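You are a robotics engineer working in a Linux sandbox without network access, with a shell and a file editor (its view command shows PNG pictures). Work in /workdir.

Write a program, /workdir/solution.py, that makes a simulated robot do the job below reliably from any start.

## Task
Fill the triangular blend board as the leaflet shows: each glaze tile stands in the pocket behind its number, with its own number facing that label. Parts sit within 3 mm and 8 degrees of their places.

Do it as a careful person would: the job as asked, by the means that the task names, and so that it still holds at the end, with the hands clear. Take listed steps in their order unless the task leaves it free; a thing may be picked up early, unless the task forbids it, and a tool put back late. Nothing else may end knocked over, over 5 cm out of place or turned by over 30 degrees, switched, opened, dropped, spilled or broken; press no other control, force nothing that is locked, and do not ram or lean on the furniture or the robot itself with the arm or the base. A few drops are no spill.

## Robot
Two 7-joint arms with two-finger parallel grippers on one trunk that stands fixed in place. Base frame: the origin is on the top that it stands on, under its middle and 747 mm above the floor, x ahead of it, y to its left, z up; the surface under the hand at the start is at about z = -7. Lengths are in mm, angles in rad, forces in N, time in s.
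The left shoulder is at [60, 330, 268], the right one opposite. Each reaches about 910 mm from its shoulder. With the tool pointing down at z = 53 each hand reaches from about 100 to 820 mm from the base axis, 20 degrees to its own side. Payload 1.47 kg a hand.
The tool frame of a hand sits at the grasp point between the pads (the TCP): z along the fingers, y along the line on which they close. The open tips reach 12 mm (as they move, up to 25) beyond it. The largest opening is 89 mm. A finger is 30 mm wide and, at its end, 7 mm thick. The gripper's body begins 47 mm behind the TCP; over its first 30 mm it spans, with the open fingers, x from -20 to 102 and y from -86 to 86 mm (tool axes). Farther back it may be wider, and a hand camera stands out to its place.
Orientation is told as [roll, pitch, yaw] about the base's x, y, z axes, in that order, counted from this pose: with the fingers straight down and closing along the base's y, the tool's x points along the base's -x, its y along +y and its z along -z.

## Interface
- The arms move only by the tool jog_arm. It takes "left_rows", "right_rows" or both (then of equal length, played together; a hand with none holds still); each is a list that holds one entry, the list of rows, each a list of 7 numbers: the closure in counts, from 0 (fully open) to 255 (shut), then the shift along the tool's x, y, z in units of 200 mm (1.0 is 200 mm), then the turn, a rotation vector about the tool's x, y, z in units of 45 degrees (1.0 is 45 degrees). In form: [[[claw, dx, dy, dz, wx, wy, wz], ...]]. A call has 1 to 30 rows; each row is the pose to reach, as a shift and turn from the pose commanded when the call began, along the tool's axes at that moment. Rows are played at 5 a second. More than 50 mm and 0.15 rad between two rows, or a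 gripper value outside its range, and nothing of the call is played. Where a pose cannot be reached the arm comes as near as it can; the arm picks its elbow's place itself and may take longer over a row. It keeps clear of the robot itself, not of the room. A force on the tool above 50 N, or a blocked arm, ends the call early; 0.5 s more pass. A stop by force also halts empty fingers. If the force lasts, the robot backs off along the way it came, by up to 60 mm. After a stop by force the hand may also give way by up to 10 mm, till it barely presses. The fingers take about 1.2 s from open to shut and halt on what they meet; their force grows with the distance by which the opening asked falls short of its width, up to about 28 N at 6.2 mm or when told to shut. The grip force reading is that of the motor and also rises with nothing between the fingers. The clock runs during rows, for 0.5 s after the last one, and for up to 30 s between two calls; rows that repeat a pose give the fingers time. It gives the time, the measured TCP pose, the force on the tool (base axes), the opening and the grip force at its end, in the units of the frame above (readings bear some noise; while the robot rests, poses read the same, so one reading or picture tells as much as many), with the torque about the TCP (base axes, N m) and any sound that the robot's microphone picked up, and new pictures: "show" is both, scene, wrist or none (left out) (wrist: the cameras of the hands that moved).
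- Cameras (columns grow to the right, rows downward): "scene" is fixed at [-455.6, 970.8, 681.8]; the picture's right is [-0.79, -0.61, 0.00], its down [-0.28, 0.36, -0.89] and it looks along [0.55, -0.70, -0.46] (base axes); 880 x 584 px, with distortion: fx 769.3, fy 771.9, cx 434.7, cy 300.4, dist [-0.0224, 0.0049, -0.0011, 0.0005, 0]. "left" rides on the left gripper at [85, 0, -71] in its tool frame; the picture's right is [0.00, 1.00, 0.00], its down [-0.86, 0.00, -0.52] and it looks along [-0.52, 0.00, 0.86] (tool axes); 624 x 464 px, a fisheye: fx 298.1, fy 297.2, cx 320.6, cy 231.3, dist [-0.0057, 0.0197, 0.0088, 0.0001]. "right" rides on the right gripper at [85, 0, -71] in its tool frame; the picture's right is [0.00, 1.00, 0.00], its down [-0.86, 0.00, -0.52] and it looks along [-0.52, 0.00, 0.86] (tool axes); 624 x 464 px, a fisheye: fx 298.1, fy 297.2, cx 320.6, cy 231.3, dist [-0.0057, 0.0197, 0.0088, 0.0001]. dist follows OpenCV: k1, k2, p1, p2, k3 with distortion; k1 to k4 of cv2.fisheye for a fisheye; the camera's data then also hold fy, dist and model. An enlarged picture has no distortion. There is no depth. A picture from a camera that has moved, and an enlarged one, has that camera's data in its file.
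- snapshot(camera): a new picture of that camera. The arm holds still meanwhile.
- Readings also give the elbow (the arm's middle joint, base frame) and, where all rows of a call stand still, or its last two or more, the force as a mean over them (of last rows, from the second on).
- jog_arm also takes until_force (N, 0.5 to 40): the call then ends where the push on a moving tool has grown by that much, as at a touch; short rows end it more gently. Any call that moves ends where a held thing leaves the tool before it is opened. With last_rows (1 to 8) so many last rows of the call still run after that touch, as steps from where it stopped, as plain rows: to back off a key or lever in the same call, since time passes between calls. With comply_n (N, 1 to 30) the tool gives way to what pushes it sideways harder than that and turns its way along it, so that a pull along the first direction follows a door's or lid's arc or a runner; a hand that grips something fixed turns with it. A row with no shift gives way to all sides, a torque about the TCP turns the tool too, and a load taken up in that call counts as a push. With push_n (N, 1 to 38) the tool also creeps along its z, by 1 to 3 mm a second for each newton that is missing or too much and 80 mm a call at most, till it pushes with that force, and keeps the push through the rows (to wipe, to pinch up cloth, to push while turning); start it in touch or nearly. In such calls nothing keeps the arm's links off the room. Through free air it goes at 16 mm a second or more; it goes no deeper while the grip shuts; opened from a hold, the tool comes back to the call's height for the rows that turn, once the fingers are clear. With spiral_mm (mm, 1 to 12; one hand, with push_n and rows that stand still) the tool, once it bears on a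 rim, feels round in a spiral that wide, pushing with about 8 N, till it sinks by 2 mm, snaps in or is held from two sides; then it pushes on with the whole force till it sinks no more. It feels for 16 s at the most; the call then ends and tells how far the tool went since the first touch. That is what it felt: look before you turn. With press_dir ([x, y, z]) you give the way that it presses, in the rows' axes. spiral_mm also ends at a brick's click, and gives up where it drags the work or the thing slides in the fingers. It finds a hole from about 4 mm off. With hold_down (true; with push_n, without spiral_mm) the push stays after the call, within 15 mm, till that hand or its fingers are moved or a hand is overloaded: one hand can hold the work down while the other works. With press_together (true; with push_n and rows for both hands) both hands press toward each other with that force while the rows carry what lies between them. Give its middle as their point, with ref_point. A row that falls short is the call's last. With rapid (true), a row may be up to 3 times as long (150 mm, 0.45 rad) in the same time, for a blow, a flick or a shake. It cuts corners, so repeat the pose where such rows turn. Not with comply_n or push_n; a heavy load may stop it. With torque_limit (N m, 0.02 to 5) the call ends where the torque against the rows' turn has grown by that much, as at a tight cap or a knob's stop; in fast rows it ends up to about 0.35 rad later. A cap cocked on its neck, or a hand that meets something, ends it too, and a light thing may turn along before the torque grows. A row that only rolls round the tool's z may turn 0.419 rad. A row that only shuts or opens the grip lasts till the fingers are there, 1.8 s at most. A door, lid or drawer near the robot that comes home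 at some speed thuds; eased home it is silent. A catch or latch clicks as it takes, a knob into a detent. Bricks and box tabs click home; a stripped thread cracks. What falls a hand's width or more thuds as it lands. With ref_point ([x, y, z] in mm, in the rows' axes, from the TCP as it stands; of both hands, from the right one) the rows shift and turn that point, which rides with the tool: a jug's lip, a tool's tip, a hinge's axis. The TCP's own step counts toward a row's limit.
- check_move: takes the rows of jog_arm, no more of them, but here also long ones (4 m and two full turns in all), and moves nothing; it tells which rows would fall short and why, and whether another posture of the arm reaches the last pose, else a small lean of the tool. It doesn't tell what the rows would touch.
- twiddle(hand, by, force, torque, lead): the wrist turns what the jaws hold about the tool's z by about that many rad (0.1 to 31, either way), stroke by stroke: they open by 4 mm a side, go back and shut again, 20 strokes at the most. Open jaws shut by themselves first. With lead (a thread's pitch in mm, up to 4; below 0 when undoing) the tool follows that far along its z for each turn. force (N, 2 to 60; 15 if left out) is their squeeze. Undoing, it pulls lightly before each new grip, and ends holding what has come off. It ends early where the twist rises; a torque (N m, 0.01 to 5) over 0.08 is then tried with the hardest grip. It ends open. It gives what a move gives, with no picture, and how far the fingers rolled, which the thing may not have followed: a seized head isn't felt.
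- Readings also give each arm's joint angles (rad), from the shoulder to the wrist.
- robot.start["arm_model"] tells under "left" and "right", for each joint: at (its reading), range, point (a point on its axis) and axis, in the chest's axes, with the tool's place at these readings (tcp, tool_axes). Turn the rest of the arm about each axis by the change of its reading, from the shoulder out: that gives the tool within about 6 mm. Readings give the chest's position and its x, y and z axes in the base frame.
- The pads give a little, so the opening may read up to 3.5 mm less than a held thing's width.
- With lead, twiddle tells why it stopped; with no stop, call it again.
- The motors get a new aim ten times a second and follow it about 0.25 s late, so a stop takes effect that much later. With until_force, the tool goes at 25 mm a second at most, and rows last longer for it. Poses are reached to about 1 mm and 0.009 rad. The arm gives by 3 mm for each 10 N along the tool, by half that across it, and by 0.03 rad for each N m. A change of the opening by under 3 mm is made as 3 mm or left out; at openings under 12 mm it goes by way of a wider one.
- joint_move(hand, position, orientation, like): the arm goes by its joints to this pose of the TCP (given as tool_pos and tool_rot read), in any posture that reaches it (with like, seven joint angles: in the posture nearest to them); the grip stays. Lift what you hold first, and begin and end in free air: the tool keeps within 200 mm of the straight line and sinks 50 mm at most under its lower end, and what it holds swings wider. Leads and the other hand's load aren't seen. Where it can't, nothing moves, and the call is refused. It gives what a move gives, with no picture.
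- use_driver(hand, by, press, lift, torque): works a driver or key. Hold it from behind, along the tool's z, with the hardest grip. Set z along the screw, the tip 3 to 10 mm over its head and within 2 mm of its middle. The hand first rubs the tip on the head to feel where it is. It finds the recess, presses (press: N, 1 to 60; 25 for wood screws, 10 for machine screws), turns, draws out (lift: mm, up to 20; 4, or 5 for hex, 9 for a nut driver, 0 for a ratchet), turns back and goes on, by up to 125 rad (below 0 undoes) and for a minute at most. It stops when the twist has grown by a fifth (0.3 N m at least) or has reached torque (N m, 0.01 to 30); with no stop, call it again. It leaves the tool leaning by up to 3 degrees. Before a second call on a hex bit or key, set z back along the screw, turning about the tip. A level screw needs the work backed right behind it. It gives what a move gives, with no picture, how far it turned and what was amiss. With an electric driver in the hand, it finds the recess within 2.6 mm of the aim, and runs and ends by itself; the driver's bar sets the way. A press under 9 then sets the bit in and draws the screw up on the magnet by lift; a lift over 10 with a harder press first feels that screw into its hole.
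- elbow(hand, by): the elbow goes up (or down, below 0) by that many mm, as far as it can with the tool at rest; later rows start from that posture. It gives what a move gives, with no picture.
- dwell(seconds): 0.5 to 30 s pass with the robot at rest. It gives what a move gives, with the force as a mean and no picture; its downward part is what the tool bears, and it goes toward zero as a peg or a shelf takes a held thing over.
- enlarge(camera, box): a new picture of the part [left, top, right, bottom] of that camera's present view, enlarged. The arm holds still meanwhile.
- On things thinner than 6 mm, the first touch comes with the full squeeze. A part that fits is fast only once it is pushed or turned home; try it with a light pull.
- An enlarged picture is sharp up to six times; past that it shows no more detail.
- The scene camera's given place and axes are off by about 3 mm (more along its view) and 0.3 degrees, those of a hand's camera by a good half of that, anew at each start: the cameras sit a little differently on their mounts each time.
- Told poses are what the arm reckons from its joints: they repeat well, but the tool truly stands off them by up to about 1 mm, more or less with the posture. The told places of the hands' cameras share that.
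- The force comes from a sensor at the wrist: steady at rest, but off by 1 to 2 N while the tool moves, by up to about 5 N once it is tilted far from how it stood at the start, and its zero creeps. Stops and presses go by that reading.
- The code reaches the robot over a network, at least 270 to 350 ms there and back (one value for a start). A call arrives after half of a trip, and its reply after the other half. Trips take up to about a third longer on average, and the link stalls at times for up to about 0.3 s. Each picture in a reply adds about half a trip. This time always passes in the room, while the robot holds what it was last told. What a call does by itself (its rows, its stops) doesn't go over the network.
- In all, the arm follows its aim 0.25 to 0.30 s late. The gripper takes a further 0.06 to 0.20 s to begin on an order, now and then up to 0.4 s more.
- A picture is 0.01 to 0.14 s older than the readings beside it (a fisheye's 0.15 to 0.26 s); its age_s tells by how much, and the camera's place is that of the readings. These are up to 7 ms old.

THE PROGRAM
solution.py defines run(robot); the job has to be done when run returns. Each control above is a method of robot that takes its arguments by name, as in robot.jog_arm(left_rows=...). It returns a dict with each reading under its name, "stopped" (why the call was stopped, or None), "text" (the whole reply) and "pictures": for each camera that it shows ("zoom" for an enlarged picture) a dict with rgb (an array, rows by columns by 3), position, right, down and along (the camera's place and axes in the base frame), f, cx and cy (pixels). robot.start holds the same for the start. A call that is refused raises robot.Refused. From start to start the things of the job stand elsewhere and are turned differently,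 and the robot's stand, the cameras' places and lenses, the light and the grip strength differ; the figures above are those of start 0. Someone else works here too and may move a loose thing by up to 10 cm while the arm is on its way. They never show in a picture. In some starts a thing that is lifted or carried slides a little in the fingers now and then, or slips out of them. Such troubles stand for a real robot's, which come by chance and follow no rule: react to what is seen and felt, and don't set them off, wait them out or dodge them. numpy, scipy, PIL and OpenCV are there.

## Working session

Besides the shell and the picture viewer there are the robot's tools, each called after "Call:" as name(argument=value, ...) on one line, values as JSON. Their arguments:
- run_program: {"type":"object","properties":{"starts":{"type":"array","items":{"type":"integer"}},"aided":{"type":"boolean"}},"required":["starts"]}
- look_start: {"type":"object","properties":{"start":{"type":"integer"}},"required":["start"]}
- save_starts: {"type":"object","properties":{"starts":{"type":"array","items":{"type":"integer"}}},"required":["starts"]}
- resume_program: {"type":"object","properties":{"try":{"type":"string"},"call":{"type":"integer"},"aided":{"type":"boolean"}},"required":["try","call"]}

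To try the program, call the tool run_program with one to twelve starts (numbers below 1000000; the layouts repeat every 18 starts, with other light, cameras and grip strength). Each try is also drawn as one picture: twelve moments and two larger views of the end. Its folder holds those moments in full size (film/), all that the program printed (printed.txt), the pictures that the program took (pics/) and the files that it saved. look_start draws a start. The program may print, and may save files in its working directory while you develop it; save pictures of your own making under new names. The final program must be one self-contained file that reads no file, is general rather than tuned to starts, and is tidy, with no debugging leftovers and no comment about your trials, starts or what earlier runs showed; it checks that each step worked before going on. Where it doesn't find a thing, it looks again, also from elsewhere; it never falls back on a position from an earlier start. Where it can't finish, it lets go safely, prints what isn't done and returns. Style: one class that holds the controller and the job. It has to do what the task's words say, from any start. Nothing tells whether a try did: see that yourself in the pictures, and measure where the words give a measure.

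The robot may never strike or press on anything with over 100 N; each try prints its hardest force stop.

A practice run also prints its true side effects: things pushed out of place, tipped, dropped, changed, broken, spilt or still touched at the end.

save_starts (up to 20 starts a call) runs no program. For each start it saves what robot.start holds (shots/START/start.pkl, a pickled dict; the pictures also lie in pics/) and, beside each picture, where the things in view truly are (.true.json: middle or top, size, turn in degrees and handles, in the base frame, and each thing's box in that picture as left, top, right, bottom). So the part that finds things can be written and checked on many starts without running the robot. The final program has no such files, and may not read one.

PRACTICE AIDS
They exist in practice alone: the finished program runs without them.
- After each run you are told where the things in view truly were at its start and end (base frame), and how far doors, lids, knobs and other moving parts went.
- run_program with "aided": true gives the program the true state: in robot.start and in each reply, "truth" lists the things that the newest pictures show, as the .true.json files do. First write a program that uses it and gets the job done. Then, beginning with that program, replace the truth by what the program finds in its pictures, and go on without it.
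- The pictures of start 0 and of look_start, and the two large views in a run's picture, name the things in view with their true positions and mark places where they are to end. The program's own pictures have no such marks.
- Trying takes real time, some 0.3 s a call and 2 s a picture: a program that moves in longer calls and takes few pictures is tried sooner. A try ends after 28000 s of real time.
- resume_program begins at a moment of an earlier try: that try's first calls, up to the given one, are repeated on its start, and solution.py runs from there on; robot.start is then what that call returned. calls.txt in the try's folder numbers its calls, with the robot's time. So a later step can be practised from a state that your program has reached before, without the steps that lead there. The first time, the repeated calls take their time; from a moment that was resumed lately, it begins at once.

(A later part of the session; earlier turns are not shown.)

```bash
cd /workdir && ls src dev && wc -l src/* && cat src/00_head* src/01_* src/02_* src/09_* src/10_*
```

```text
dev:
armov.py
base.py
build.py
cam.py
data.py
exp1.py
feas.py
gather1.py
gather2.py
kin.py
lib.py
m1.png
m2.png
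mb2.py
mboard.py
mont.py
mtile.py
sub.py
t1.py
t_board.py
t_col.py
t_mask.py
t_plan.py
t_read.py
t_tiles.py
t_tiles2.py
truth.py
wrap.py

src:
00_head.py
01_robot_const.py
02_thing_const.py
09_init.py
10_geometry.py
20_arms.py
30_motion.py
40_camera.py
50_tracking.py
55_board.py
58_reading.py
60_tiles.py
70_planning.py
80_job.py
   16 src/00_head.py
   17 src/01_robot_const.py
   24 src/02_thing_const.py
   21 src/09_init.py
   35 src/10_geometry.py
  107 src/20_arms.py
  164 src/30_motion.py
   71 src/40_camera.py
  169 src/50_tracking.py
   89 src/55_board.py
   61 src/58_reading.py
  127 src/60_tiles.py
  123 src/70_planning.py
  350 src/80_job.py
 1374 total
"""Stands the fifteen glaze tiles in the pockets of the triangular blend board.

Lengths are in mm and poses are 4 x 4 matrices. Tile and board frames have x to the right of someone
who reads their numbers, y away from that reader and z up. Their measures are given for scale 1; the
true scale, the heights and all places are measured by the hand cameras.
"""
import itertools
from functools import partial
from types import SimpleNamespace as Record

import cv2
import numpy as np
from scipy import ndimage
from scipy.optimize import least_squares, linear_sum_assignment
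from scipy.spatial.transform import Rotation

# The robot. LINKS and TRUNK are capsules (end, end, radius); LINKS are those of the right arm with all
# joints at zero, counted from its shoulder, and the left arm is its mirror image.
HANDS = {"left": -1, "right": 1}
TOOL_DOWN = np.diag([-1.0, 1.0, -1.0, 1.0])
FULL_OPENING, HIGH_UP = 89.0, 360.0
LINKS = [
    (0, (0, 0, -250), (0, 0, -110), 48),
    (1, (0, 0, -110), (0, 0, 0), 48), (1, (0, 0, 0), (0, 45, 0), 48),
    (2, (0, 85, 0), (0, 80, 85), 46), (2, (0, 80, 85), (0, 0, 125), 46), (2, (0, 0, 125), (0, 0, 200), 46),
    (3, (0, 0, 200), (52, 0, 293), 45),
    (4, (52, -85, 293), (-20, -80, 365), 44), (4, (-20, -80, 365), (-25, 0, 385), 42),
    (4, (-25, 0, 385), (-25, 0, 460), 42),
    (5, (-25, 0, 460), (-25, -55, 550), 30), (5, (-25, -55, 550), (-25, -65, 635), 35),
    (6, (-25, -30, 635), (-25, 0, 635), 40), (6, (-25, 0, 635), (-101, 0, 635), 40),
    (6, (-101, 0, 635), (-101, 0, 735), 40)]
TRUNK = [((0, 0, 0), (0, 0, 15), 58), ((45, 0, 78), (-75, 0, 78), 34), ((0, 0, 90), (-200, 0, 820), 22)]
ROBOT_FEET = [((60, 330, 140), (43, 43, 150)), ((60, -330, 140), (43, 43, 150)), ((-5, 0, 70), (65, 30, 40))]

# The board, counted from the middle of its top face at pocket 5. Rectangles are (left, near, right, far).
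POCKETS = np.array([(58 * (i - row / 2), 102 - 51 * row, 0) for row in range(5) for i in range(row + 1)])
POCKET_RIM = (-16.65, -12.65, 16.65, 12.65)
NUMBER_FIELD = (-4.78, -28.05, 17.0, -14.9)
SWATCH_FIELD = (-17.0, -28.05, -4.78, -14.9)
BOARD_OUTLINE = np.array([(-180, -143.5), (180, -143.5), (180, -135), (25, 136.5), (-25, 136.5), (-180, -135)])
BOARD_HEIGHT, POCKET_DEPTH, LABEL_THICKNESS = 28.5, 6.6, 0.55

# A tile, counted from the middle of its sole: foot, stem and glazed slab as (middle, half size, edge radius).
TILE_PARTS = [((0, 0, 4), (16, 12, 4), 0.4), ((0, 0, 17), (15, 5.5, 9), 0.4), ((0, 0, 40), (15.45, 6.15, 18), 3.0)]
TILE_HEIGHT, TILE_NUMBER = 58.0, np.array([0, -6.45, 47])
SLAB_POINTS = np.array([(x, 0, z) for x in (-11, -4, 4, 11) for z in (29, 36, 43, 50)])
LEAFLET_LEAN = 0.47

# How far a fitted tile may be off its first guess, along and about its axes.
STANDING = (10, 10, 0.3, 0.003, 0.003, 0.5)
IN_PLACE = (0.7, 0.7, 0.5, 0.01, 0.01, 0.02)
ANY_WAY = (10, 10, 10, 0.3, 0.3, 0.3)

# Regions to look at: the middle and half size of the work area, points round a pocket, and six directions.
WHOLE_TABLE = (310, 0), (330, 700)
AROUND_POCKET = np.array([(50, 0, 7), (-50, 0, 7), (0, 40, 7), (0, -80, 7)])
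STAR = np.vstack([np.eye(3), -np.eye(3)])
    """The controller of both arms, and the job."""

    class GiveUp(Exception):
        """The job cannot go on."""

    def __init__(self, robot):
        self.robot, self.readings = robot, robot.start
        self.arms = {hand: self.build_arm(hand) for hand in HANDS}
        self.trunk = np.vstack([self.beads(*capsule) for capsule in TRUNK])
        self.parking_angles = {hand: self.postures(hand, [self.parking_pose(hand)])[0][0] for hand in HANDS}
        self.opening = {hand: FULL_OPENING for hand in HANDS}
        self.mounts = {hand: np.eye(4) for hand in HANDS}
        self.lenses = {hand: self.as_view(hand, robot.start["pictures"][hand]) for hand in HANDS}
        for lens in self.lenses.values():
            lens.pose = np.linalg.inv(lens.tool) @ lens.pose
        self.fine_ridges, self.coarse_ridges = self.tile_ridges(4), self.tile_ridges(12)
        self.working = None
        self.scale, self.table, self.board, self.leaflet = 1.0, 0.0, None, None
        self.figures, self.glazes = {}, {}
        self.loose, self.seated, self.held = [], set(), None

    # ---------------------------------------------------------------- geometry

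    @staticmethod
    def pose(x=0.0, y=0.0, z=0.0, yaw=0.0, pitch=0.0, roll=0.0):
        pose = np.eye(4)
        pose[:3, :3] = Rotation.from_euler("xyz", [roll, pitch, yaw]).as_matrix()
        pose[:3, 3] = x, y, z
        return pose

    @staticmethod
    def apply(pose, points):
        return np.asarray(points, float) @ pose[:3, :3].T + pose[:3, 3]

    @staticmethod
    def yaw_of(pose):
        return np.arctan2(pose[1, 0], pose[0, 0])

    @staticmethod
    def wrap(angle):
        return (angle + np.pi) % (2 * np.pi) - np.pi

    @staticmethod
    def gap(a, b):
        """The distance and the angle between two poses."""
        return np.linalg.norm(a[:3, 3] - b[:3, 3]), Rotation.from_matrix(a[:3, :3].T @ b[:3, :3]).magnitude()

    @staticmethod
    def beads(start, end, radius):
        """A capsule as a string of spheres (x, y, z, radius)."""
        count = int(np.linalg.norm(np.subtract(end, start)) / (0.8 * radius)) + 2
        return np.c_[np.linspace(start, end, count), np.full(count, radius)]

    def raised(self, pose, by):
        return self.pose(z=by) @ pose
```

```bash
cd /workdir && cat src/20_* src/30_*
```

```text
    # ---------------------------------------------------------------- arm model

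    def build_arm(self, hand):
        """Refers the told arm model to zero joint angles and the base frame."""
        told = self.robot.start["arm_model"][hand]
        chest = np.array(self.robot.start["chest position"])
        axes = np.array(told["axis"])
        arm = Record(points=np.array(told["point"]) + chest, limits=np.array(told["range"]), tool=np.eye(4),
                     axes=axes / np.linalg.norm(axes, axis=1, keepdims=True), side=HANDS[hand])
        arm.tool[:3, :3] = Rotation.from_matrix(np.transpose(told["tool_axes"])).as_matrix()
        arm.tool[:3, 3] = told["tcp"] + chest
        zero = self.link_frames(arm, -np.array([told["at"]]))[0]
        arm.points = np.array([self.apply(frame, point) for frame, point in zip(zero, arm.points)])
        arm.axes = np.einsum("jab,jb->ja", zero[:7, :3, :3], arm.axes)
        arm.tool, arm.shoulder = zero[7] @ arm.tool, arm.points[0]
        strings = [self.beads(*capsule[1:]) for capsule in LINKS]
        arm.owner = np.concatenate([[capsule[0]] * len(string) for capsule, string in zip(LINKS, strings)])
        arm.spheres = np.vstack(strings) * [1, arm.side, 1, 1] + np.r_[arm.shoulder, 0]
        return arm

    @staticmethod
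    def link_frames(arm, angles):
        """How far each link is displaced from the arm's reference posture, for rows of joint angles."""
        frames = np.tile(np.eye(4), (len(angles), 8, 1, 1))
        for j, (point, axis) in enumerate(zip(arm.points, arm.axes)):
            turn = np.tile(np.eye(4), (len(angles), 1, 1))
            turn[:, :3, :3] = Rotation.from_rotvec(angles[:, j, None] * axis).as_matrix()
            turn[:, :3, 3] = point - turn[:, :3, :3] @ point
            frames[:, j + 1] = frames[:, j] @ turn
        return frames

    def postures(self, hand, poses):
        """Elbow-up joint angles for tool poses, and whether each is reached well within the joint ranges."""
        arm, poses = self.arms[hand], np.asarray(poses)
        wrist = poses[:, :3, 3] - 247 * poses[:, :3, 2] - arm.shoulder
        bearing = np.arctan2(wrist[:, 1], wrist[:, 0])
        heading = np.arctan2(-poses[:, 0, 1], poses[:, 1, 1])
        angles = np.tile([0.0, 0.0, 0.0, 2.0, 0.0, 1.1, 0.0], (len(poses), 1))
        angles[:, 0], angles[:, 6] = arm.side * bearing, arm.side * (bearing - heading) - np.pi
        for _ in range(18):
            frames = self.link_frames(arm, angles)
            tool = frames[:, 7] @ arm.tool
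            turn = Rotation.from_matrix(poses[:, :3, :3] @ tool[:, :3, :3].transpose(0, 2, 1)).as_rotvec()
            error = np.c_[(poses[:, :3, 3] - tool[:, :3, 3]) / 300, turn]
            if np.abs(error).max() < 1e-3:
                break
            axes = np.einsum("njab,jb->nja", frames[:, :7, :3, :3], arm.axes)
            points = np.einsum("njab,jb->nja", frames[:, :7, :3, :3], arm.points) + frames[:, :7, :3, 3]
            jacobian = np.concatenate([np.cross(axes, tool[:, None, :3, 3] - points) / 300, axes], axis=2)
            jacobian[:, 2] = 0
            normal = jacobian @ jacobian.transpose(0, 2, 1) + 0.003 * np.eye(7)
            step = np.linalg.solve(normal, jacobian @ error[:, :, None])[:, :, 0]
            angles += step / np.maximum(1, 2 * np.abs(step).max(axis=1, keepdims=True))
        angles[:, 6] = self.wrap(angles[:, 6])
        inside = ((angles > arm.limits[:, 0] + 0.06) & (angles < arm.limits[:, 1] - 0.06)).all(axis=1)
        return angles, inside & (np.abs(error).max(axis=1) < 5e-3) & (angles[:, 3] > 0.6)

    @staticmethod
    def hand_spheres(opening):
        """Fingers, knuckles, body and camera as spheres in the tool frame."""
        half = opening / 2
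        reach = 25 - 13 * (opening / FULL_OPENING) ** 2
        side = [(x, half + 4, reach - z, 4.5) for x in (-11, 0, 11) for z in (4, 13)]
        side += [(x, half + 6, reach - z, 7) for x in (-8, 8) for z in (24, 36)]
        side += [(0, half + 16, reach - 50, 14), (0, 52 + half / 3, -55, 18), (0, 18, -83, 37), (0, 12, -120, 38)]
        side = np.array(side)
        return np.vstack([side, side * [1, -1, 1, 1], [(85, 0, -77, 21), (62, 0, -100, 13)]])

    def body(self, hand, angles, opening):
        """The spheres of an arm and its hand for rows of joint angles, and the link that owns each."""
        arm = self.arms[hand]
        grip = self.hand_spheres(opening)
        spheres = np.vstack([arm.spheres, np.c_[self.apply(arm.tool, grip[:, :3]), grip[:, 3]]])
        owner = np.r_[arm.owner, [7] * len(grip)]
        frames = self.link_frames(arm, np.atleast_2d(angles))[:, owner]
        centres = np.einsum("nsab,sb->nsa", frames[..., :3, :3], spheres[:, :3]) + frames[..., :3, 3]
        return centres, spheres[:, 3], owner

    @staticmethod
    def sphere_gap(a, a_radii, b, b_radii):
        square = (a ** 2).sum(-1)[..., None] + (b ** 2).sum(-1)[..., None, :] - 2 * a @ np.swapaxes(b, -1, -2)
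        return (np.sqrt(np.maximum(square, 0)) - a_radii[:, None] - b_radii).min(axis=(-1, -2))

    def clearance(self, hand, poses, opening, ignore=None):
        """For tool poses: how far the arm stays from the robot, and how far the hand from the things."""
        angles, reached = self.postures(hand, poses)
        centres, radii, owner = self.body(hand, angles, opening)
        other = self.other(hand)
        (fixed,), fixed_radii, _ = self.body(other, self.parking_angles[other], FULL_OPENING)
        fixed, fixed_radii = np.vstack([fixed, self.trunk[:, :3]]), np.r_[fixed_radii + 15, self.trunk[:, 3]]
        far, near, moving = owner >= 5, owner <= 2, owner >= 2
        robot = np.minimum(self.sphere_gap(centres[:, far], radii[far], centres[:, near], radii[near]),
                           self.sphere_gap(centres[:, moving], radii[moving], fixed, fixed_radii))
        robot = np.minimum(robot, 80 * (self.arms[hand].limits[6, 1] - np.abs(angles[:, 6])))
        things = (self.distance_to_things(centres[:, far], ignore) - radii[far]).min(axis=1)
        return np.where(reached, robot, -100.0), things

    @staticmethod
    def other(hand):
        return "left" if hand == "right" else "right"

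    def parking_pose(self, hand):
        arm = self.arms[hand]
        bearing = -2.2 * arm.side
        x, y = arm.shoulder[:2] + 450 * np.array([np.cos(bearing), np.sin(bearing)])
        return self.pose(x, y, HIGH_UP, bearing + np.pi) @ TOOL_DOWN

    # ---------------------------------------------------------------- motion

    def tool(self, hand):
        roll, pitch, yaw = self.readings[hand + "_tool_rot"]
        return self.pose(*self.readings[hand + "_tool_pos"], yaw, pitch, roll) @ TOOL_DOWN

    def rows(self, hand, poses):
        """Tool poses as rows for the hand as it stands."""
        steps = np.linalg.inv(self.tool(hand)) @ np.asarray(poses)
        turns = Rotation.from_matrix(steps[:, :3, :3]).as_rotvec()
        for before, turn in zip(turns, turns[1:]):
            long_way = turn * (1 - 2 * np.pi / max(np.linalg.norm(turn), 1e-9))
            if np.linalg.norm(long_way - before) < np.linalg.norm(turn - before):
                turn[:] = long_way
        claw = np.full(len(steps), round(255 * (1 - self.opening[hand] / FULL_OPENING)))
        return {hand + "_rows": [np.c_[claw, steps[:, :3, 3] / 200, turns / (np.pi / 4)].tolist()]}

    def line(self, start, goal, step=40.0):
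        """Poses on the straight way from start to goal, close enough together to be rows."""
        distance, angle = self.gap(start, goal)
        shares = np.linspace(0, 1, int(max(distance / step, angle / 0.13)) + 2)[1:, None]
        turn = Rotation.from_matrix(start[:3, :3].T @ goal[:3, :3]).as_rotvec()
        poses = np.tile(np.eye(4), (len(shares), 1, 1))
        poses[:, :3, :3] = start[:3, :3] @ Rotation.from_rotvec(shares * turn).as_matrix()
        poses[:, :3, 3] = start[:3, 3] + shares * (goal[:3, 3] - start[:3, 3])
        return list(poses)

    def follow(self, hand, path, step=40.0, **options):
        """Moves the hand through poses; False if the robot stopped it on the way."""
        path = list(path)
        while path:
            poses, last = [], self.tool(hand)
            while path and len(poses) < 30 and self.gap(self.tool(hand), last)[1] < 2.7:
                last = self.line(last, path[0], step)[0]
                poses.append(last)
                if np.allclose(last, path[0], atol=1e-6):
                    path.pop(0)
            self.readings = self.robot.jog_arm(**self.rows(hand, poses), **options)
            if self.readings["stopped"] or self.gap(self.tool(hand), poses[-1])[0] > 15:
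                return False
        return True

    def in_reach(self, hand, path):
        """Asks the robot whether the hand can follow the path from where it is."""
        picks = np.unique(np.linspace(0, len(path) - 1, min(len(path), 30)).round().astype(int))
        try:
            return "fall short" not in self.robot.check_move(**self.rows(hand, [path[i] for i in picks]))["text"]
        except self.robot.Refused:
            return False

    def set_opening(self, hand, opening):
        self.opening[hand] = opening
        self.follow(hand, [self.tool(hand)])

    def route(self, hand, start, wrist_angle, goal, height):
        """A path that rises to the height, swings round the shoulder the way the wrist can turn, and sinks."""
        arm = self.arms[hand]
        ends = []
        for pose, joint in ((start, wrist_angle), (goal, self.postures(hand, [goal])[0][0, 6])):
            wrist = (pose[:3, 3] - 247 * pose[:3, 2] - arm.shoulder)[:2]
            heading = np.arctan2(-pose[0, 1], pose[1, 1])
            twist = arm.side * (np.arctan2(wrist[1], wrist[0]) - heading) - np.pi
            ends.append([*wrist, max(pose[2, 3], height), joint + self.wrap(twist - joint),
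                         np.arctan2(pose[2, 0], -pose[2, 2])])
        (a, b), shares = np.array(ends), np.linspace(0, 1, 121)
        radii, bearings = np.hypot([a[0], b[0]], [a[1], b[1]]), np.arctan2([a[1], b[1]], [a[0], b[0]])
        swing = min(1.0, max(abs(b[3] - a[3]), 2 * abs(bearings[1] - bearings[0])) / 1.5)
        across = []
        for share in shares:
            x, y, z, twist, lean = a + share * (b - a)
            middle = swing * min(1.0, 4 * share, 4 - 4 * share)
            radius = max(np.hypot(x, y), radii.min() + middle * max(0.0, 270 - radii.min()))
            bearing = np.arctan2(y, x) if np.ptp(bearings) < 2 else bearings[0] + share * np.diff(bearings)[0]
            lean -= middle * (lean - np.clip(lean, -0.1, 0.3))
            pose = self.pose(0, 0, z, bearing - arm.side * (twist + np.pi), lean) @ TOOL_DOWN
            wrist = arm.shoulder[:2] + radius * np.array([np.cos(bearing), np.sin(bearing)])
            pose[:2, 3] = wrist + 247 * pose[:2, 2]
            across.append(pose)
        path = self.line(start, across[0])
        for pose, following in zip(across[1:], across[2:]):
            distance, angle = self.gap(path[-1], following)
            if distance > 40 or angle > 0.13:
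                path.append(pose)
        return path + [across[-1]] + self.line(across[-1], goal)

    def clear_route(self, hand, goal):
        """A route to the goal that passes the leaflet and that the arm can follow as it stands; or None."""
        spheres = self.hand_spheres(self.opening[hand])
        for height in self.safe_height() + np.array([0, 80, 180]):
            path = self.route(hand, self.tool(hand), self.readings[hand + "_joint angles"][6], goal, height)
            room = [(self.leaflet_distance(self.apply(pose, spheres[:, :3])) - spheres[:, 3]).min() for pose in path]
            if min(room) >= min(12, room[0] - 2, room[-1] - 2) and self.in_reach(hand, path):
                return path
        return None

    def travel(self, hand, goal):
        """Takes the hand over the tiles to the goal, if need be by a detour; False if it does not get there."""
        path = self.clear_route(hand, goal)
        for detour in (self.home_pose(hand), self.raised(goal, HIGH_UP - goal[2, 3])):
            if path is None:
                self.note("detour", hand, goal[:3, 3])
                self.rise(hand, HIGH_UP)
                if self.tool(hand)[2, 3] > self.safe_height() + 40 and self.swing(hand, detour):
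                    path = self.clear_route(hand, goal)
        return path is not None and self.follow(hand, path) and self.gap(self.tool(hand), goal)[0] < 5

    def settle(self, hand, goal):
        """Goes to a goal nearby from a little aside, since the joints stick in very short moves."""
        return self.follow(hand, [self.pose(2.5, 2.5, 2) @ goal] * 2 + [goal], step=20)

    def rise(self, hand, height):
        """Lifts the hand straight up to the height, or as far as the arm lets it."""
        start = self.tool(hand)
        for share in (1, 0.6, 0.3):
            goal = self.raised(start, share * (height - start[2, 3]))
            if height - start[2, 3] < 3 or self.in_reach(hand, self.line(start, goal)):
                return height - start[2, 3] < 3 or self.follow(hand, [goal])
        return False

    def raise_elbow(self, hand):
        """Brings the arm back to the elbow-up posture that the plans assume."""
        if abs(self.readings[hand + "_joint angles"][2]) > 0.3:
            try:
                self.readings = self.robot.elbow(hand=hand, by=200)
            except self.robot.Refused:
                pass

    def park(self, hand):
        self.rise(hand, self.safe_height())
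        self.travel(hand, self.home_pose(hand))
        if not self.swing(hand, self.parking_pose(hand)):
            raise self.GiveUp(f"the {hand} arm cannot be moved out of the way")

    def use(self, hand):
        """Lets this hand work, with the other one parked."""
        if self.working != hand:
            if self.working:
                self.park(self.working)
            self.working = hand
            self.swing(hand, self.home_pose(hand))

    def safe_height(self):
        """The tool height at which a held tile passes over the tiles on the board."""
        return self.table + (BOARD_HEIGHT + 2 * TILE_HEIGHT) * self.scale + 8

    def swing(self, hand, goal):
        """Goes by the joints into the elbow-up posture at a goal high above the table."""
        angles, _ = self.postures(hand, [goal])
        orientation = Rotation.from_matrix((goal @ TOOL_DOWN)[:3, :3]).as_euler("xyz")
        try:
            self.readings = self.robot.joint_move(hand=hand, position=goal[:3, 3].tolist(),
                                                  orientation=orientation.tolist(), like=angles[0].tolist())
        except self.robot.Refused:
            return False
        return not self.readings["stopped"]

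    def home_pose(self, hand):
        return self.survey_pose(hand, 0.0, 330, HIGH_UP)

    def survey_pose(self, hand, bearing, radius, height):
        arm = self.arms[hand]
        x, y = arm.shoulder[:2] + radius * np.array([np.cos(bearing), arm.side * np.sin(bearing)])
        return self.pose(x, y, height, arm.side * (bearing + np.pi / 2), 0.3) @ TOOL_DOWN
```

```bash
cd /workdir && cat src/40_* src/50_* src/55_*
```

```text
    # ---------------------------------------------------------------- cameras

    def as_view(self, hand, picture):
        """A picture of a hand camera with its pose, and the state of that hand."""
        pose = np.eye(4)
        pose[:3, :3] = Rotation.from_matrix(np.c_[picture["right"], picture["down"], picture["along"]]).as_matrix()
        pose[:3, 3] = picture["position"]
        return Record(hand=hand, told=pose, pose=pose @ self.mounts[hand], tool=self.tool(hand), rgb=picture["rgb"],
                      tones=cv2.GaussianBlur(16 * np.sqrt(picture["rgb"], dtype=np.float32), (0, 0), 0.7),
                      centre=np.array([picture["cx"], picture["cy"]]),
                      focal=np.array([picture["f"], picture.get("fy", picture["f"])]),
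                      fisheye=picture["dist"] if picture.get("model") == "fisheye" else None,
                      opening=self.readings[hand + "_gripper_width"])

    @staticmethod
    def project(view, points):
        local = (np.asarray(points, float) - view.pose[:3, 3]) @ view.pose[:3, :3]
        if view.fisheye is None:
            return view.centre + view.focal * local[..., :2] / np.maximum(local[..., 2:], 1.0)
        across = np.linalg.norm(local[..., :2], axis=-1, keepdims=True) + 1e-9
        angle = np.minimum(np.arctan2(across, local[..., 2:]), 1.5)
        bent = angle * np.polyval([*view.fisheye[::-1], 1], angle ** 2)
        return view.centre + view.focal * local[..., :2] * bent / across

    @staticmethod
    def sample(image, pixels):
        """Interpolated image values at pixels of any shape."""
        flat = np.asarray(pixels, np.float32).reshape(-1, 2)
        padded = np.resize(flat, (len(flat) // 1024 + 1, 1024, 2))
        values = cv2.remap(image, padded, None, cv2.INTER_LINEAR, borderMode=cv2.BORDER_REPLICATE)
        return values.reshape(-1, *image.shape[2:])[:len(flat)].reshape(*np.shape(pixels)[:-1], *image.shape[2:])

    def wide_view(self, hand):
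        return self.as_view(hand, self.robot.snapshot(camera=hand)["pictures"][hand])

    def close_view(self, hand, points):
        """An enlarged picture of the region that holds the points."""
        lens = self.lenses[hand]
        pixels = self.project(lens, self.apply(np.linalg.inv(self.tool(hand)), points))
        size = np.array(lens.rgb.shape[1::-1])
        half = np.clip(np.ptp(pixels, axis=0).max() / 2, 52, size.min() / 2)
        middle = np.clip((pixels.min(axis=0) + pixels.max(axis=0)) / 2, half, size - half)
        box = np.r_[middle - half, middle + half].round().astype(int).tolist()
        return self.as_view(hand, self.robot.enlarge(camera=hand, box=box)["pictures"]["zoom"])

    def viewing_pose(self, hand, target, azimuth, elevation, distance, aside):
        """The tool pose whose camera sees the target from that direction, turned aside by an angle."""
        eye = target + distance * np.r_[np.cos(elevation) * np.array([np.cos(azimuth), np.sin(azimuth)]),
                                        np.sin(elevation)]
        ahead = np.arctan2(np.sin(elevation), np.cos(elevation) * np.cos(aside))
        pose = self.pose(yaw=azimuth + np.pi + aside, pitch=ahead - 1.15) @ TOOL_DOWN
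        pose[:3, 3] = eye - pose[:3, :3] @ self.lenses[hand].pose[:3, 3]
        return pose

    def look_at(self, hand, points, angles, screens=()):
        """Takes the hand to the first of the viewing angles that it can take and that shows all the points."""
        poses = np.array([self.viewing_pose(hand, np.mean(points, axis=0), *each) for each in angles])
        lens, tries = self.lenses[hand], 0
        for group in np.array_split(poses, 1 + len(poses) // 40):
            robot, things = self.clearance(hand, group, self.opening[hand])
            for pose in group[(robot > 15) & (things > 25)]:
                view = Record(**{**vars(lens), "pose": pose @ lens.pose, "tool": pose, "opening": self.opening[hand]})
                if self.in_sight(view, points, screens, border=20).all():
                    self.use(hand)
                    if self.travel(hand, pose):
                        return True
                    tries += 1
                    if tries == 3:
                        return False
        return False

    # ---------------------------------------------------------------- fitting models to pictures

    @staticmethod
    def shifted(step):
        """The pose for a shift and a rotation vector."""
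        pose = np.eye(4)
        pose[:3, :3], pose[:3, 3] = Rotation.from_rotvec(step[3:6]).as_matrix(), step[:3]
        return pose

    @staticmethod
    def edge(start, end, count, light=0):
        """Samples (point, direction, light) along an edge; light is 1 where its left side is the whiter one."""
        way = np.subtract(end, start)
        points = start + np.linspace(0.12, 0.88, count)[:, None] * way
        return np.c_[points, np.tile(np.r_[way / np.linalg.norm(way), light], (count, 1))]

    def frame_edges(self, rectangle, z, count, light=0):
        left, near, right, far = rectangle
        corners = np.array([(left, near, z), (right, near, z), (right, far, z), (left, far, z)])
        return np.vstack([self.edge(a, b, count, light) for a, b in zip(corners, np.roll(corners, -1, axis=0))])

    @staticmethod
    def behind_box(eye, points, middle, half):
        """Whether the way from the eye to each point passes through an upright box."""
        way = points - eye
        way = np.where(np.abs(way) < 1e-9, 1e-9, way)
        low, high = (np.subtract(middle, half) - eye) / way, (np.add(middle, half) - eye) / way
        entry, leaving = np.minimum(low, high).max(axis=-1), np.maximum(low, high).min(axis=-1)
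        return (entry < leaving) & (entry < 1) & (leaving > 0)

    def in_sight(self, view, points, screens=(), border=4):
        """Whether points are in the picture, and neither behind the robot nor behind tiles at the given poses."""
        pixels = self.project(view, points)
        eye, local = view.pose[:3, 3], self.apply(np.linalg.inv(view.tool), points)
        seen = ((pixels > border) & (pixels < np.array(view.rgb.shape[1::-1]) - border)).all(axis=-1)
        seen &= (points - eye) @ view.pose[:3, 2] > 0.5 * np.linalg.norm(points - eye, axis=-1)
        lens, half = self.apply(np.linalg.inv(view.tool), eye), view.opening / 2
        reach = 26 - 13 * (view.opening / FULL_OPENING) ** 2
        seen &= ~self.behind_box(lens, local, (0, 0, -100), (42, 90, 54))
        for side in (-1, 1):
            seen &= ~self.behind_box(lens, local, (0, side * (half + 7), reach - 35), (17, 8, 35))
            seen &= ~self.behind_box(lens, local, (0, side * (half + 24), reach - 62), (19, 24, 26))
        for middle, size in ROBOT_FEET:
            seen &= ~self.behind_box(eye, points, middle, size)
        for pose in screens:
            back = np.linalg.inv(pose)
            lens, local = self.apply(back, eye) / self.scale, self.apply(back, points) / self.scale
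            for middle, size, _ in TILE_PARTS:
                seen &= ~self.behind_box(lens, local, middle, np.add(size, 1.5))
        return seen

    def board_edges(self, view, pose, screens=(), rims=True):
        """The edges of the labels and the empty pockets' rims that the view shows."""
        label, rim = self.frame_edges(NUMBER_FIELD, LABEL_THICKNESS, 4, light=1), self.frame_edges(POCKET_RIM, 0, 5)
        edges = np.vstack([(np.vstack([label, rim]) if rims and number not in self.seated else label)
                           + np.r_[pocket, 0, 0, 0, 0] for number, pocket in enumerate(POCKETS, start=1)])
        edges[:, :3] *= self.scale
        screens = [*screens, *(self.pocket(number, pose) for number in self.seated)]
        return edges[self.in_sight(view, self.apply(pose, edges[:, :3]), screens)]

    @staticmethod
    def tile_ridges(spacing):
        """Samples along those edges of a tile that can be part of its outline."""
        rows = []
        for part, (middle, half, radius) in enumerate(TILE_PARTS):
            for axis, a, b in itertools.product(range(3), (-1, 1), (-1, 1)):
                along, corner = np.eye(3)[axis], np.roll([0, a, b], axis)
                if axis == 2 or part == 0 or (part == 2 and corner[2] > 0):
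                    count = int(np.ceil(2 * half[axis] / spacing))
                    for share in (2 * np.arange(count) + 1) / count - 1:
                        point = middle + (corner + 0.9 * share * along) * np.subtract(half, radius)
                        rows.append(np.r_[point, along, corner, radius, part])
        rows = np.array(rows)
        return Record(point=rows[:, :3], along=rows[:, 3:6], corner=rows[:, 6:9], radius=rows[:, 9:10], part=rows[:, 10])

    def tile_outlines(self, eyes, ridges):
        """For eyes in a tile's frame: points on its ridges, the way out of the outline, and which are on it."""
        eyes = eyes[:, None] / self.scale
        out = np.cross(ridges.along, ridges.point - eyes)
        out *= np.sign((out * ridges.corner).sum(axis=2, keepdims=True)) / np.linalg.norm(out, axis=2, keepdims=True)
        points = ridges.point + ridges.radius * out
        shown = (out * ridges.corner).min(axis=2) >= 0
        for part, (middle, half, _) in enumerate(TILE_PARTS):
            shown &= (ridges.part == part) | ~self.behind_box(eyes, points, middle, np.add(half, 0.3))
        return points * self.scale, out, shown

    def tile_edges(self, view, pose, screens=(), on_table=True):
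        """The edges of a tile's outline that the view shows; on the table, the outside is the whiter side."""
        eye = self.apply(np.linalg.inv(pose), view.pose[:3, 3])
        (points,), (out,), (shown,) = self.tile_outlines(eye[None], self.fine_ridges)
        along = np.cross(points - eye, out)
        edges = np.c_[points, along / np.linalg.norm(along, axis=1, keepdims=True), np.full(len(out), on_table)][shown]
        return edges[self.in_sight(view, self.apply(pose, edges[:, :3]), screens)]

    def outline_contrast(self, views, poses):
        """For many tile poses: how sharply the pictures change across the outline that such a tile would have."""
        total, weights = np.zeros(len(poses)), np.zeros(len(poses))
        for view in views:
            weight = self.trust(view, self.middle(poses))
            for chunk in np.array_split(np.flatnonzero(weight), 1 + len(poses) // 2000) if weight.any() else ():
                turns, places = poses[chunk, :3, :3], poses[chunk, :3, 3]
                points, out, shown = self.tile_outlines(np.einsum("nab,na->nb", turns, view.pose[:3, 3] - places),
                                                        self.coarse_ridges)
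                owner = np.nonzero(shown)[0]
                inside, outside = (self.sample(view.tones, self.project(view, places[owner] + np.einsum(
                    "nab,nb->na", turns[owner], (points + side * out)[shown]))) for side in (-2.2, 2.2))
                step = np.tanh(np.linalg.norm(outside - inside, axis=1) / 45)
                step *= np.where(outside.min(axis=1) > inside.min(axis=1), 1, 0.4)
                total[chunk] += weight[chunk] * np.bincount(owner, step, len(chunk)) / shown.sum(axis=1)
            weights += weight
        return total / np.maximum(weights, min(1.5, 0.4 * len(views)))

    def trust(self, view, points):
        """How much a view counts for what is at the points."""
        distance = np.linalg.norm(points - view.pose[:3, 3], axis=-1)
        return self.in_sight(view, points, border=12) * np.clip((650 - distance) / 300, 0, 1)

    def edge_profiles(self, view, pose, edges, offsets):
        """The colour step across each edge at offsets (pixels), with the edges' pixels and normals."""
        pixels = self.project(view, self.apply(pose, edges[:, :3]))
        along = self.project(view, self.apply(pose, edges[:, :3] + 0.5 * edges[:, 3:6])) - pixels
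        along /= np.linalg.norm(along, axis=1, keepdims=True) + 1e-9
        left = along[:, ::-1] * [1, -1]
        across = pixels[:, None] + offsets[:, None] * left[:, None]
        on_left, on_right = (sum(self.sample(view.tones, across + side * left[:, None] + slide * along[:, None])
                                 for slide in (-1.5, 0, 1.5)) / 3 for side in (1, -1))
        fitting = (edges[:, 6:] == 0) | (on_left.min(axis=2) > on_right.min(axis=2))
        return np.linalg.norm(on_left - on_right, axis=2) * fitting, pixels, left

    def fit(self, views, edges_of, pose, spread, reaches=(4, 3, 2, 1.2, 0.8, 0.6), prior=None):
        """Moves a model onto the edges in the pictures, searching as far (mm) as the reaches say. Spread tells how
        far it may be off the prior, along and about its axes. Gives the pose and the share of edges that match."""
        prior, support = pose if prior is None else prior, 0.0
        for reach in reaches:
            slopes, misfits, sharp, total = [], [], 0, 0
            for view in views:
                edges = edges_of(view, pose)
                if len(edges) < 4:
                    continue
                points = self.apply(pose, edges[:, :3])
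                size = np.linalg.norm(points - view.pose[:3, 3], axis=1) / view.focal[0]
                window = max(2.0, reach / size.mean())
                offsets = np.linspace(-window, window, 2 * int(np.clip(window, 4, 24)) + 1)
                steps, pixels, left = self.edge_profiles(view, pose, edges, offsets)
                peaks = (steps[:, 1:-1] > steps[:, :-2]) & (steps[:, 1:-1] >= steps[:, 2:]) & (steps[:, 1:-1] > 5)
                best = (peaks * steps[:, 1:-1] * np.exp(-(offsets[1:-1] / window) ** 2)).argmax(axis=1)
                before, peak, after = (steps[np.arange(len(best)), best + k] for k in range(3))
                found = peaks.any(axis=1)
                bend = np.where(found, 2 * peak - before - after, 1.0)
                misfit = (offsets[best + 1] + (offsets[1] - offsets[0]) * (after - before) / (2 * bend)) * size
                nudges = np.diag([1e-2] * 3 + [1e-4] * 3)
                moved = [self.project(view, self.apply(pose @ self.shifted(n), edges[:, :3])) - pixels for n in nudges]
                slope = np.einsum("knc,nc->nk", moved, left) * size[:, None] / np.diag(nudges)
                noise = np.maximum(0.25 * reach, 0.5 * size)[found]
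                slopes.append(slope[found] / noise[:, None])
                misfits.append(misfit[found] / noise)
                sharp, total = sharp + (np.abs(misfit) < 0.35 + 0.7 * size)[found].sum(), total + len(edges)
            if total < 12:
                return pose, 0.0
            slope, misfit, support = np.vstack(slopes), np.concatenate(misfits), sharp / total
            off = np.linalg.inv(pose) @ prior
            pull, stiffness = np.r_[off[:3, 3], Rotation.from_matrix(off[:3, :3]).as_rotvec()], np.power(spread, -2.0)
            step = np.zeros(6)
            for softness in (9, 3, 1, 1):
                weighted = slope.T / (1 + (misfit - slope @ step) ** 2 / softness) / 3
                step = np.linalg.solve(weighted @ slope + np.diag(stiffness), weighted @ misfit + stiffness * pull)
            pose = pose @ self.shifted(step)
        return pose, support

    # ---------------------------------------------------------------- finding the board

    def label_points(self, field, spots):
        """Points given as shares of a field's width and depth, on each of the board's labels."""
        low, high = np.array(field[:2]), np.array(field[2:])
        spots = np.c_[low + np.array(spots) * (high - low), np.full(len(spots), LABEL_THICKNESS)]
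        return (POCKETS[:, None] + spots) * self.scale

    def spot_board(self, view):
        """Searches a picture for the lattice of white labels; gives the board's pose as this view has it, or None."""
        cell, height = 2.0, self.table + BOARD_HEIGHT
        x, y = np.meshgrid(np.arange(0, 760, cell), np.arange(-700, 700, cell))
        ground = np.dstack([x, y, np.full_like(x, height)])
        white = np.log(self.sample(view.tones, self.project(view, ground))[..., 2] + 20)
        white = cv2.morphologyEx(white, cv2.MORPH_CLOSE, np.ones((3, 3)))
        lift = cv2.morphologyEx(white, cv2.MORPH_TOPHAT, cv2.getStructuringElement(cv2.MORPH_ELLIPSE, (13, 13)))
        lift = cv2.GaussianBlur(np.minimum(lift, 0.4) * self.in_sight(view, ground), (0, 0), 2)
        blobs = ground[(lift == ndimage.maximum_filter(lift, 11)) & (lift > 0.15)][:, :2]
        labels = self.label_points(NUMBER_FIELD, [(0.5, 0.5)])[:, 0]
        best = (1.3, None)
        for yaw, size in itertools.product(np.arange(-0.8, 0.8, 0.025) - np.pi / 2, np.arange(0.88, 1.13, 0.04)):
            lattice = size * self.apply(self.pose(yaw=yaw), labels)[:, :2]
            origins = (blobs[:, None] - lattice[[4, 7, 8]]).reshape(-1, 2)
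            if len(origins):
                scores = self.sample(lift, (origins[:, None] + lattice - ground[0, 0, :2]) / cell).sum(axis=1)
                if scores.max() > best[0]:
                    eye = view.pose[:3, 3]
                    best = scores.max(), self.pose(*eye + (np.r_[origins[scores.argmax()], height] - eye) / size, yaw)
        return None if best[1] is None else self.sight_board(view, best[1])

    def sight_board(self, view, pose, spread=(20, 20, 20, 0.005, 0.005, 0.05), screens=(), least=30):
        """The board's pose as this view has it, from a pose within some millimetres; None if it is not there."""
        rough, _ = self.fit([view], partial(self.board_edges, screens=screens, rims=False), pose, spread, (7, 6, 4, 2, 1))
        pose, support = self.fit([view], partial(self.board_edges, screens=screens), rough, spread, (1, 0.6), pose)
        return pose if support > 0.65 and len(self.board_edges(view, pose, screens, rims=False)) > least else None

    def calibrate(self, sightings):
        """Finds the board's pose and scale, and how each camera really sits, from pairs of view and seen pose."""
        labels = self.label_points(NUMBER_FIELD, [(0.5, 0.5)])[:, 0]
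        seen = []
        for view, pose in sightings:
            shown = self.in_sight(view, self.apply(pose, labels))
            rays = self.apply(np.linalg.inv(view.pose) @ pose, labels[shown])
            seen.append((view, labels[shown] / self.scale, rays / np.linalg.norm(rays, axis=1, keepdims=True)))
        doubt = np.tile([1.3] * 3 + [0.0025] * 3, 2)
        sway = np.array([0.4] * 3 + [0.0008] * 3)

        def mounts(values):
            return {hand: self.shifted(step) for hand, step in zip(HANDS, (values[5:17] * doubt).reshape(2, 6))}

        def misfit(values):
            board, mount, parts = self.pose(*values[:4]), mounts(values), [values[5:]]
            for (view, points, rays), step in zip(seen, values[17:].reshape(-1, 6)):
                camera = view.told @ mount[view.hand] @ self.shifted(step * sway)
                local = self.apply(np.linalg.inv(camera) @ board, points * values[4])
                parts.append(np.cross(local, rays).ravel() / 0.3)
            return np.concatenate(parts)

        first = sightings[0][1]
        values = np.r_[first[:3, 3], self.yaw_of(first), self.scale, np.zeros(12 + 6 * len(seen))]
        values = least_squares(misfit, values, loss="soft_l1", f_scale=2, x_scale="jac", max_nfev=25).x
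        self.board, self.scale, self.mounts = self.pose(*values[:4]), values[4], mounts(values)
        self.table = values[2] - BOARD_HEIGHT * self.scale
        self.dbg = values

    def find_leaflet(self, views):
        """Sweeps a leaning sheet backward from the board's tip until the views agree on what is printed on it."""
        prints = [cv2.GaussianBlur(view.tones[..., 1], (0, 0), 2) - cv2.GaussianBlur(view.tones[..., 1], (0, 0), 8)
                  for view in views]
        across, up = np.meshgrid(np.arange(-420, 421, 6.0), np.arange(20, 170, 6.0))
        sheet = np.dstack([across, 0 * up, up])
        tip = self.board @ self.pose(0, BOARD_OUTLINE[:, 1].max() * self.scale, -BOARD_HEIGHT * self.scale)
        middle = self.apply(tip @ self.pose(y=40, roll=-LEAFLET_LEAN), sheet)
        shown = [(view, np.clip(marks, -10, 10), self.in_sight(view, middle, border=25))
                 for view, marks in zip(views, prints)]
        shown = [each for each in shown if each[2].mean() > 0.1]
        trials = []
        for back, yaw in itertools.product(range(0, 130, 5), np.arange(-0.14, 0.15, 0.035)):
            pose = tip @ self.pose(y=back, yaw=yaw, roll=-LEAFLET_LEAN)
            points = self.apply(pose, sheet)
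            marks = np.array([self.sample(image, self.project(view, points)) * seen for view, image, seen in shown])
            trials.append((pose, (marks.sum(axis=0) ** 2 - (marks ** 2).sum(axis=0)).mean(axis=0)))
        pose, agreement = max(trials, key=lambda trial: trial[1].mean())
        self.dbg = agreement, [round(float(t[1].mean()), 1) for t in sorted(trials, key=lambda t: -t[1].mean())[::40]]
        if len(shown) < 2 or agreement.mean() < 5:
            return Record(pose=tip @ self.pose(y=15, roll=-LEAFLET_LEAN), left=-420, right=420)
        printed = across[0, ndimage.uniform_filter1d(agreement, 5) > 0.25 * agreement.mean()]
        return Record(pose=pose, left=printed.min() - 35, right=printed.max() + 35)
```

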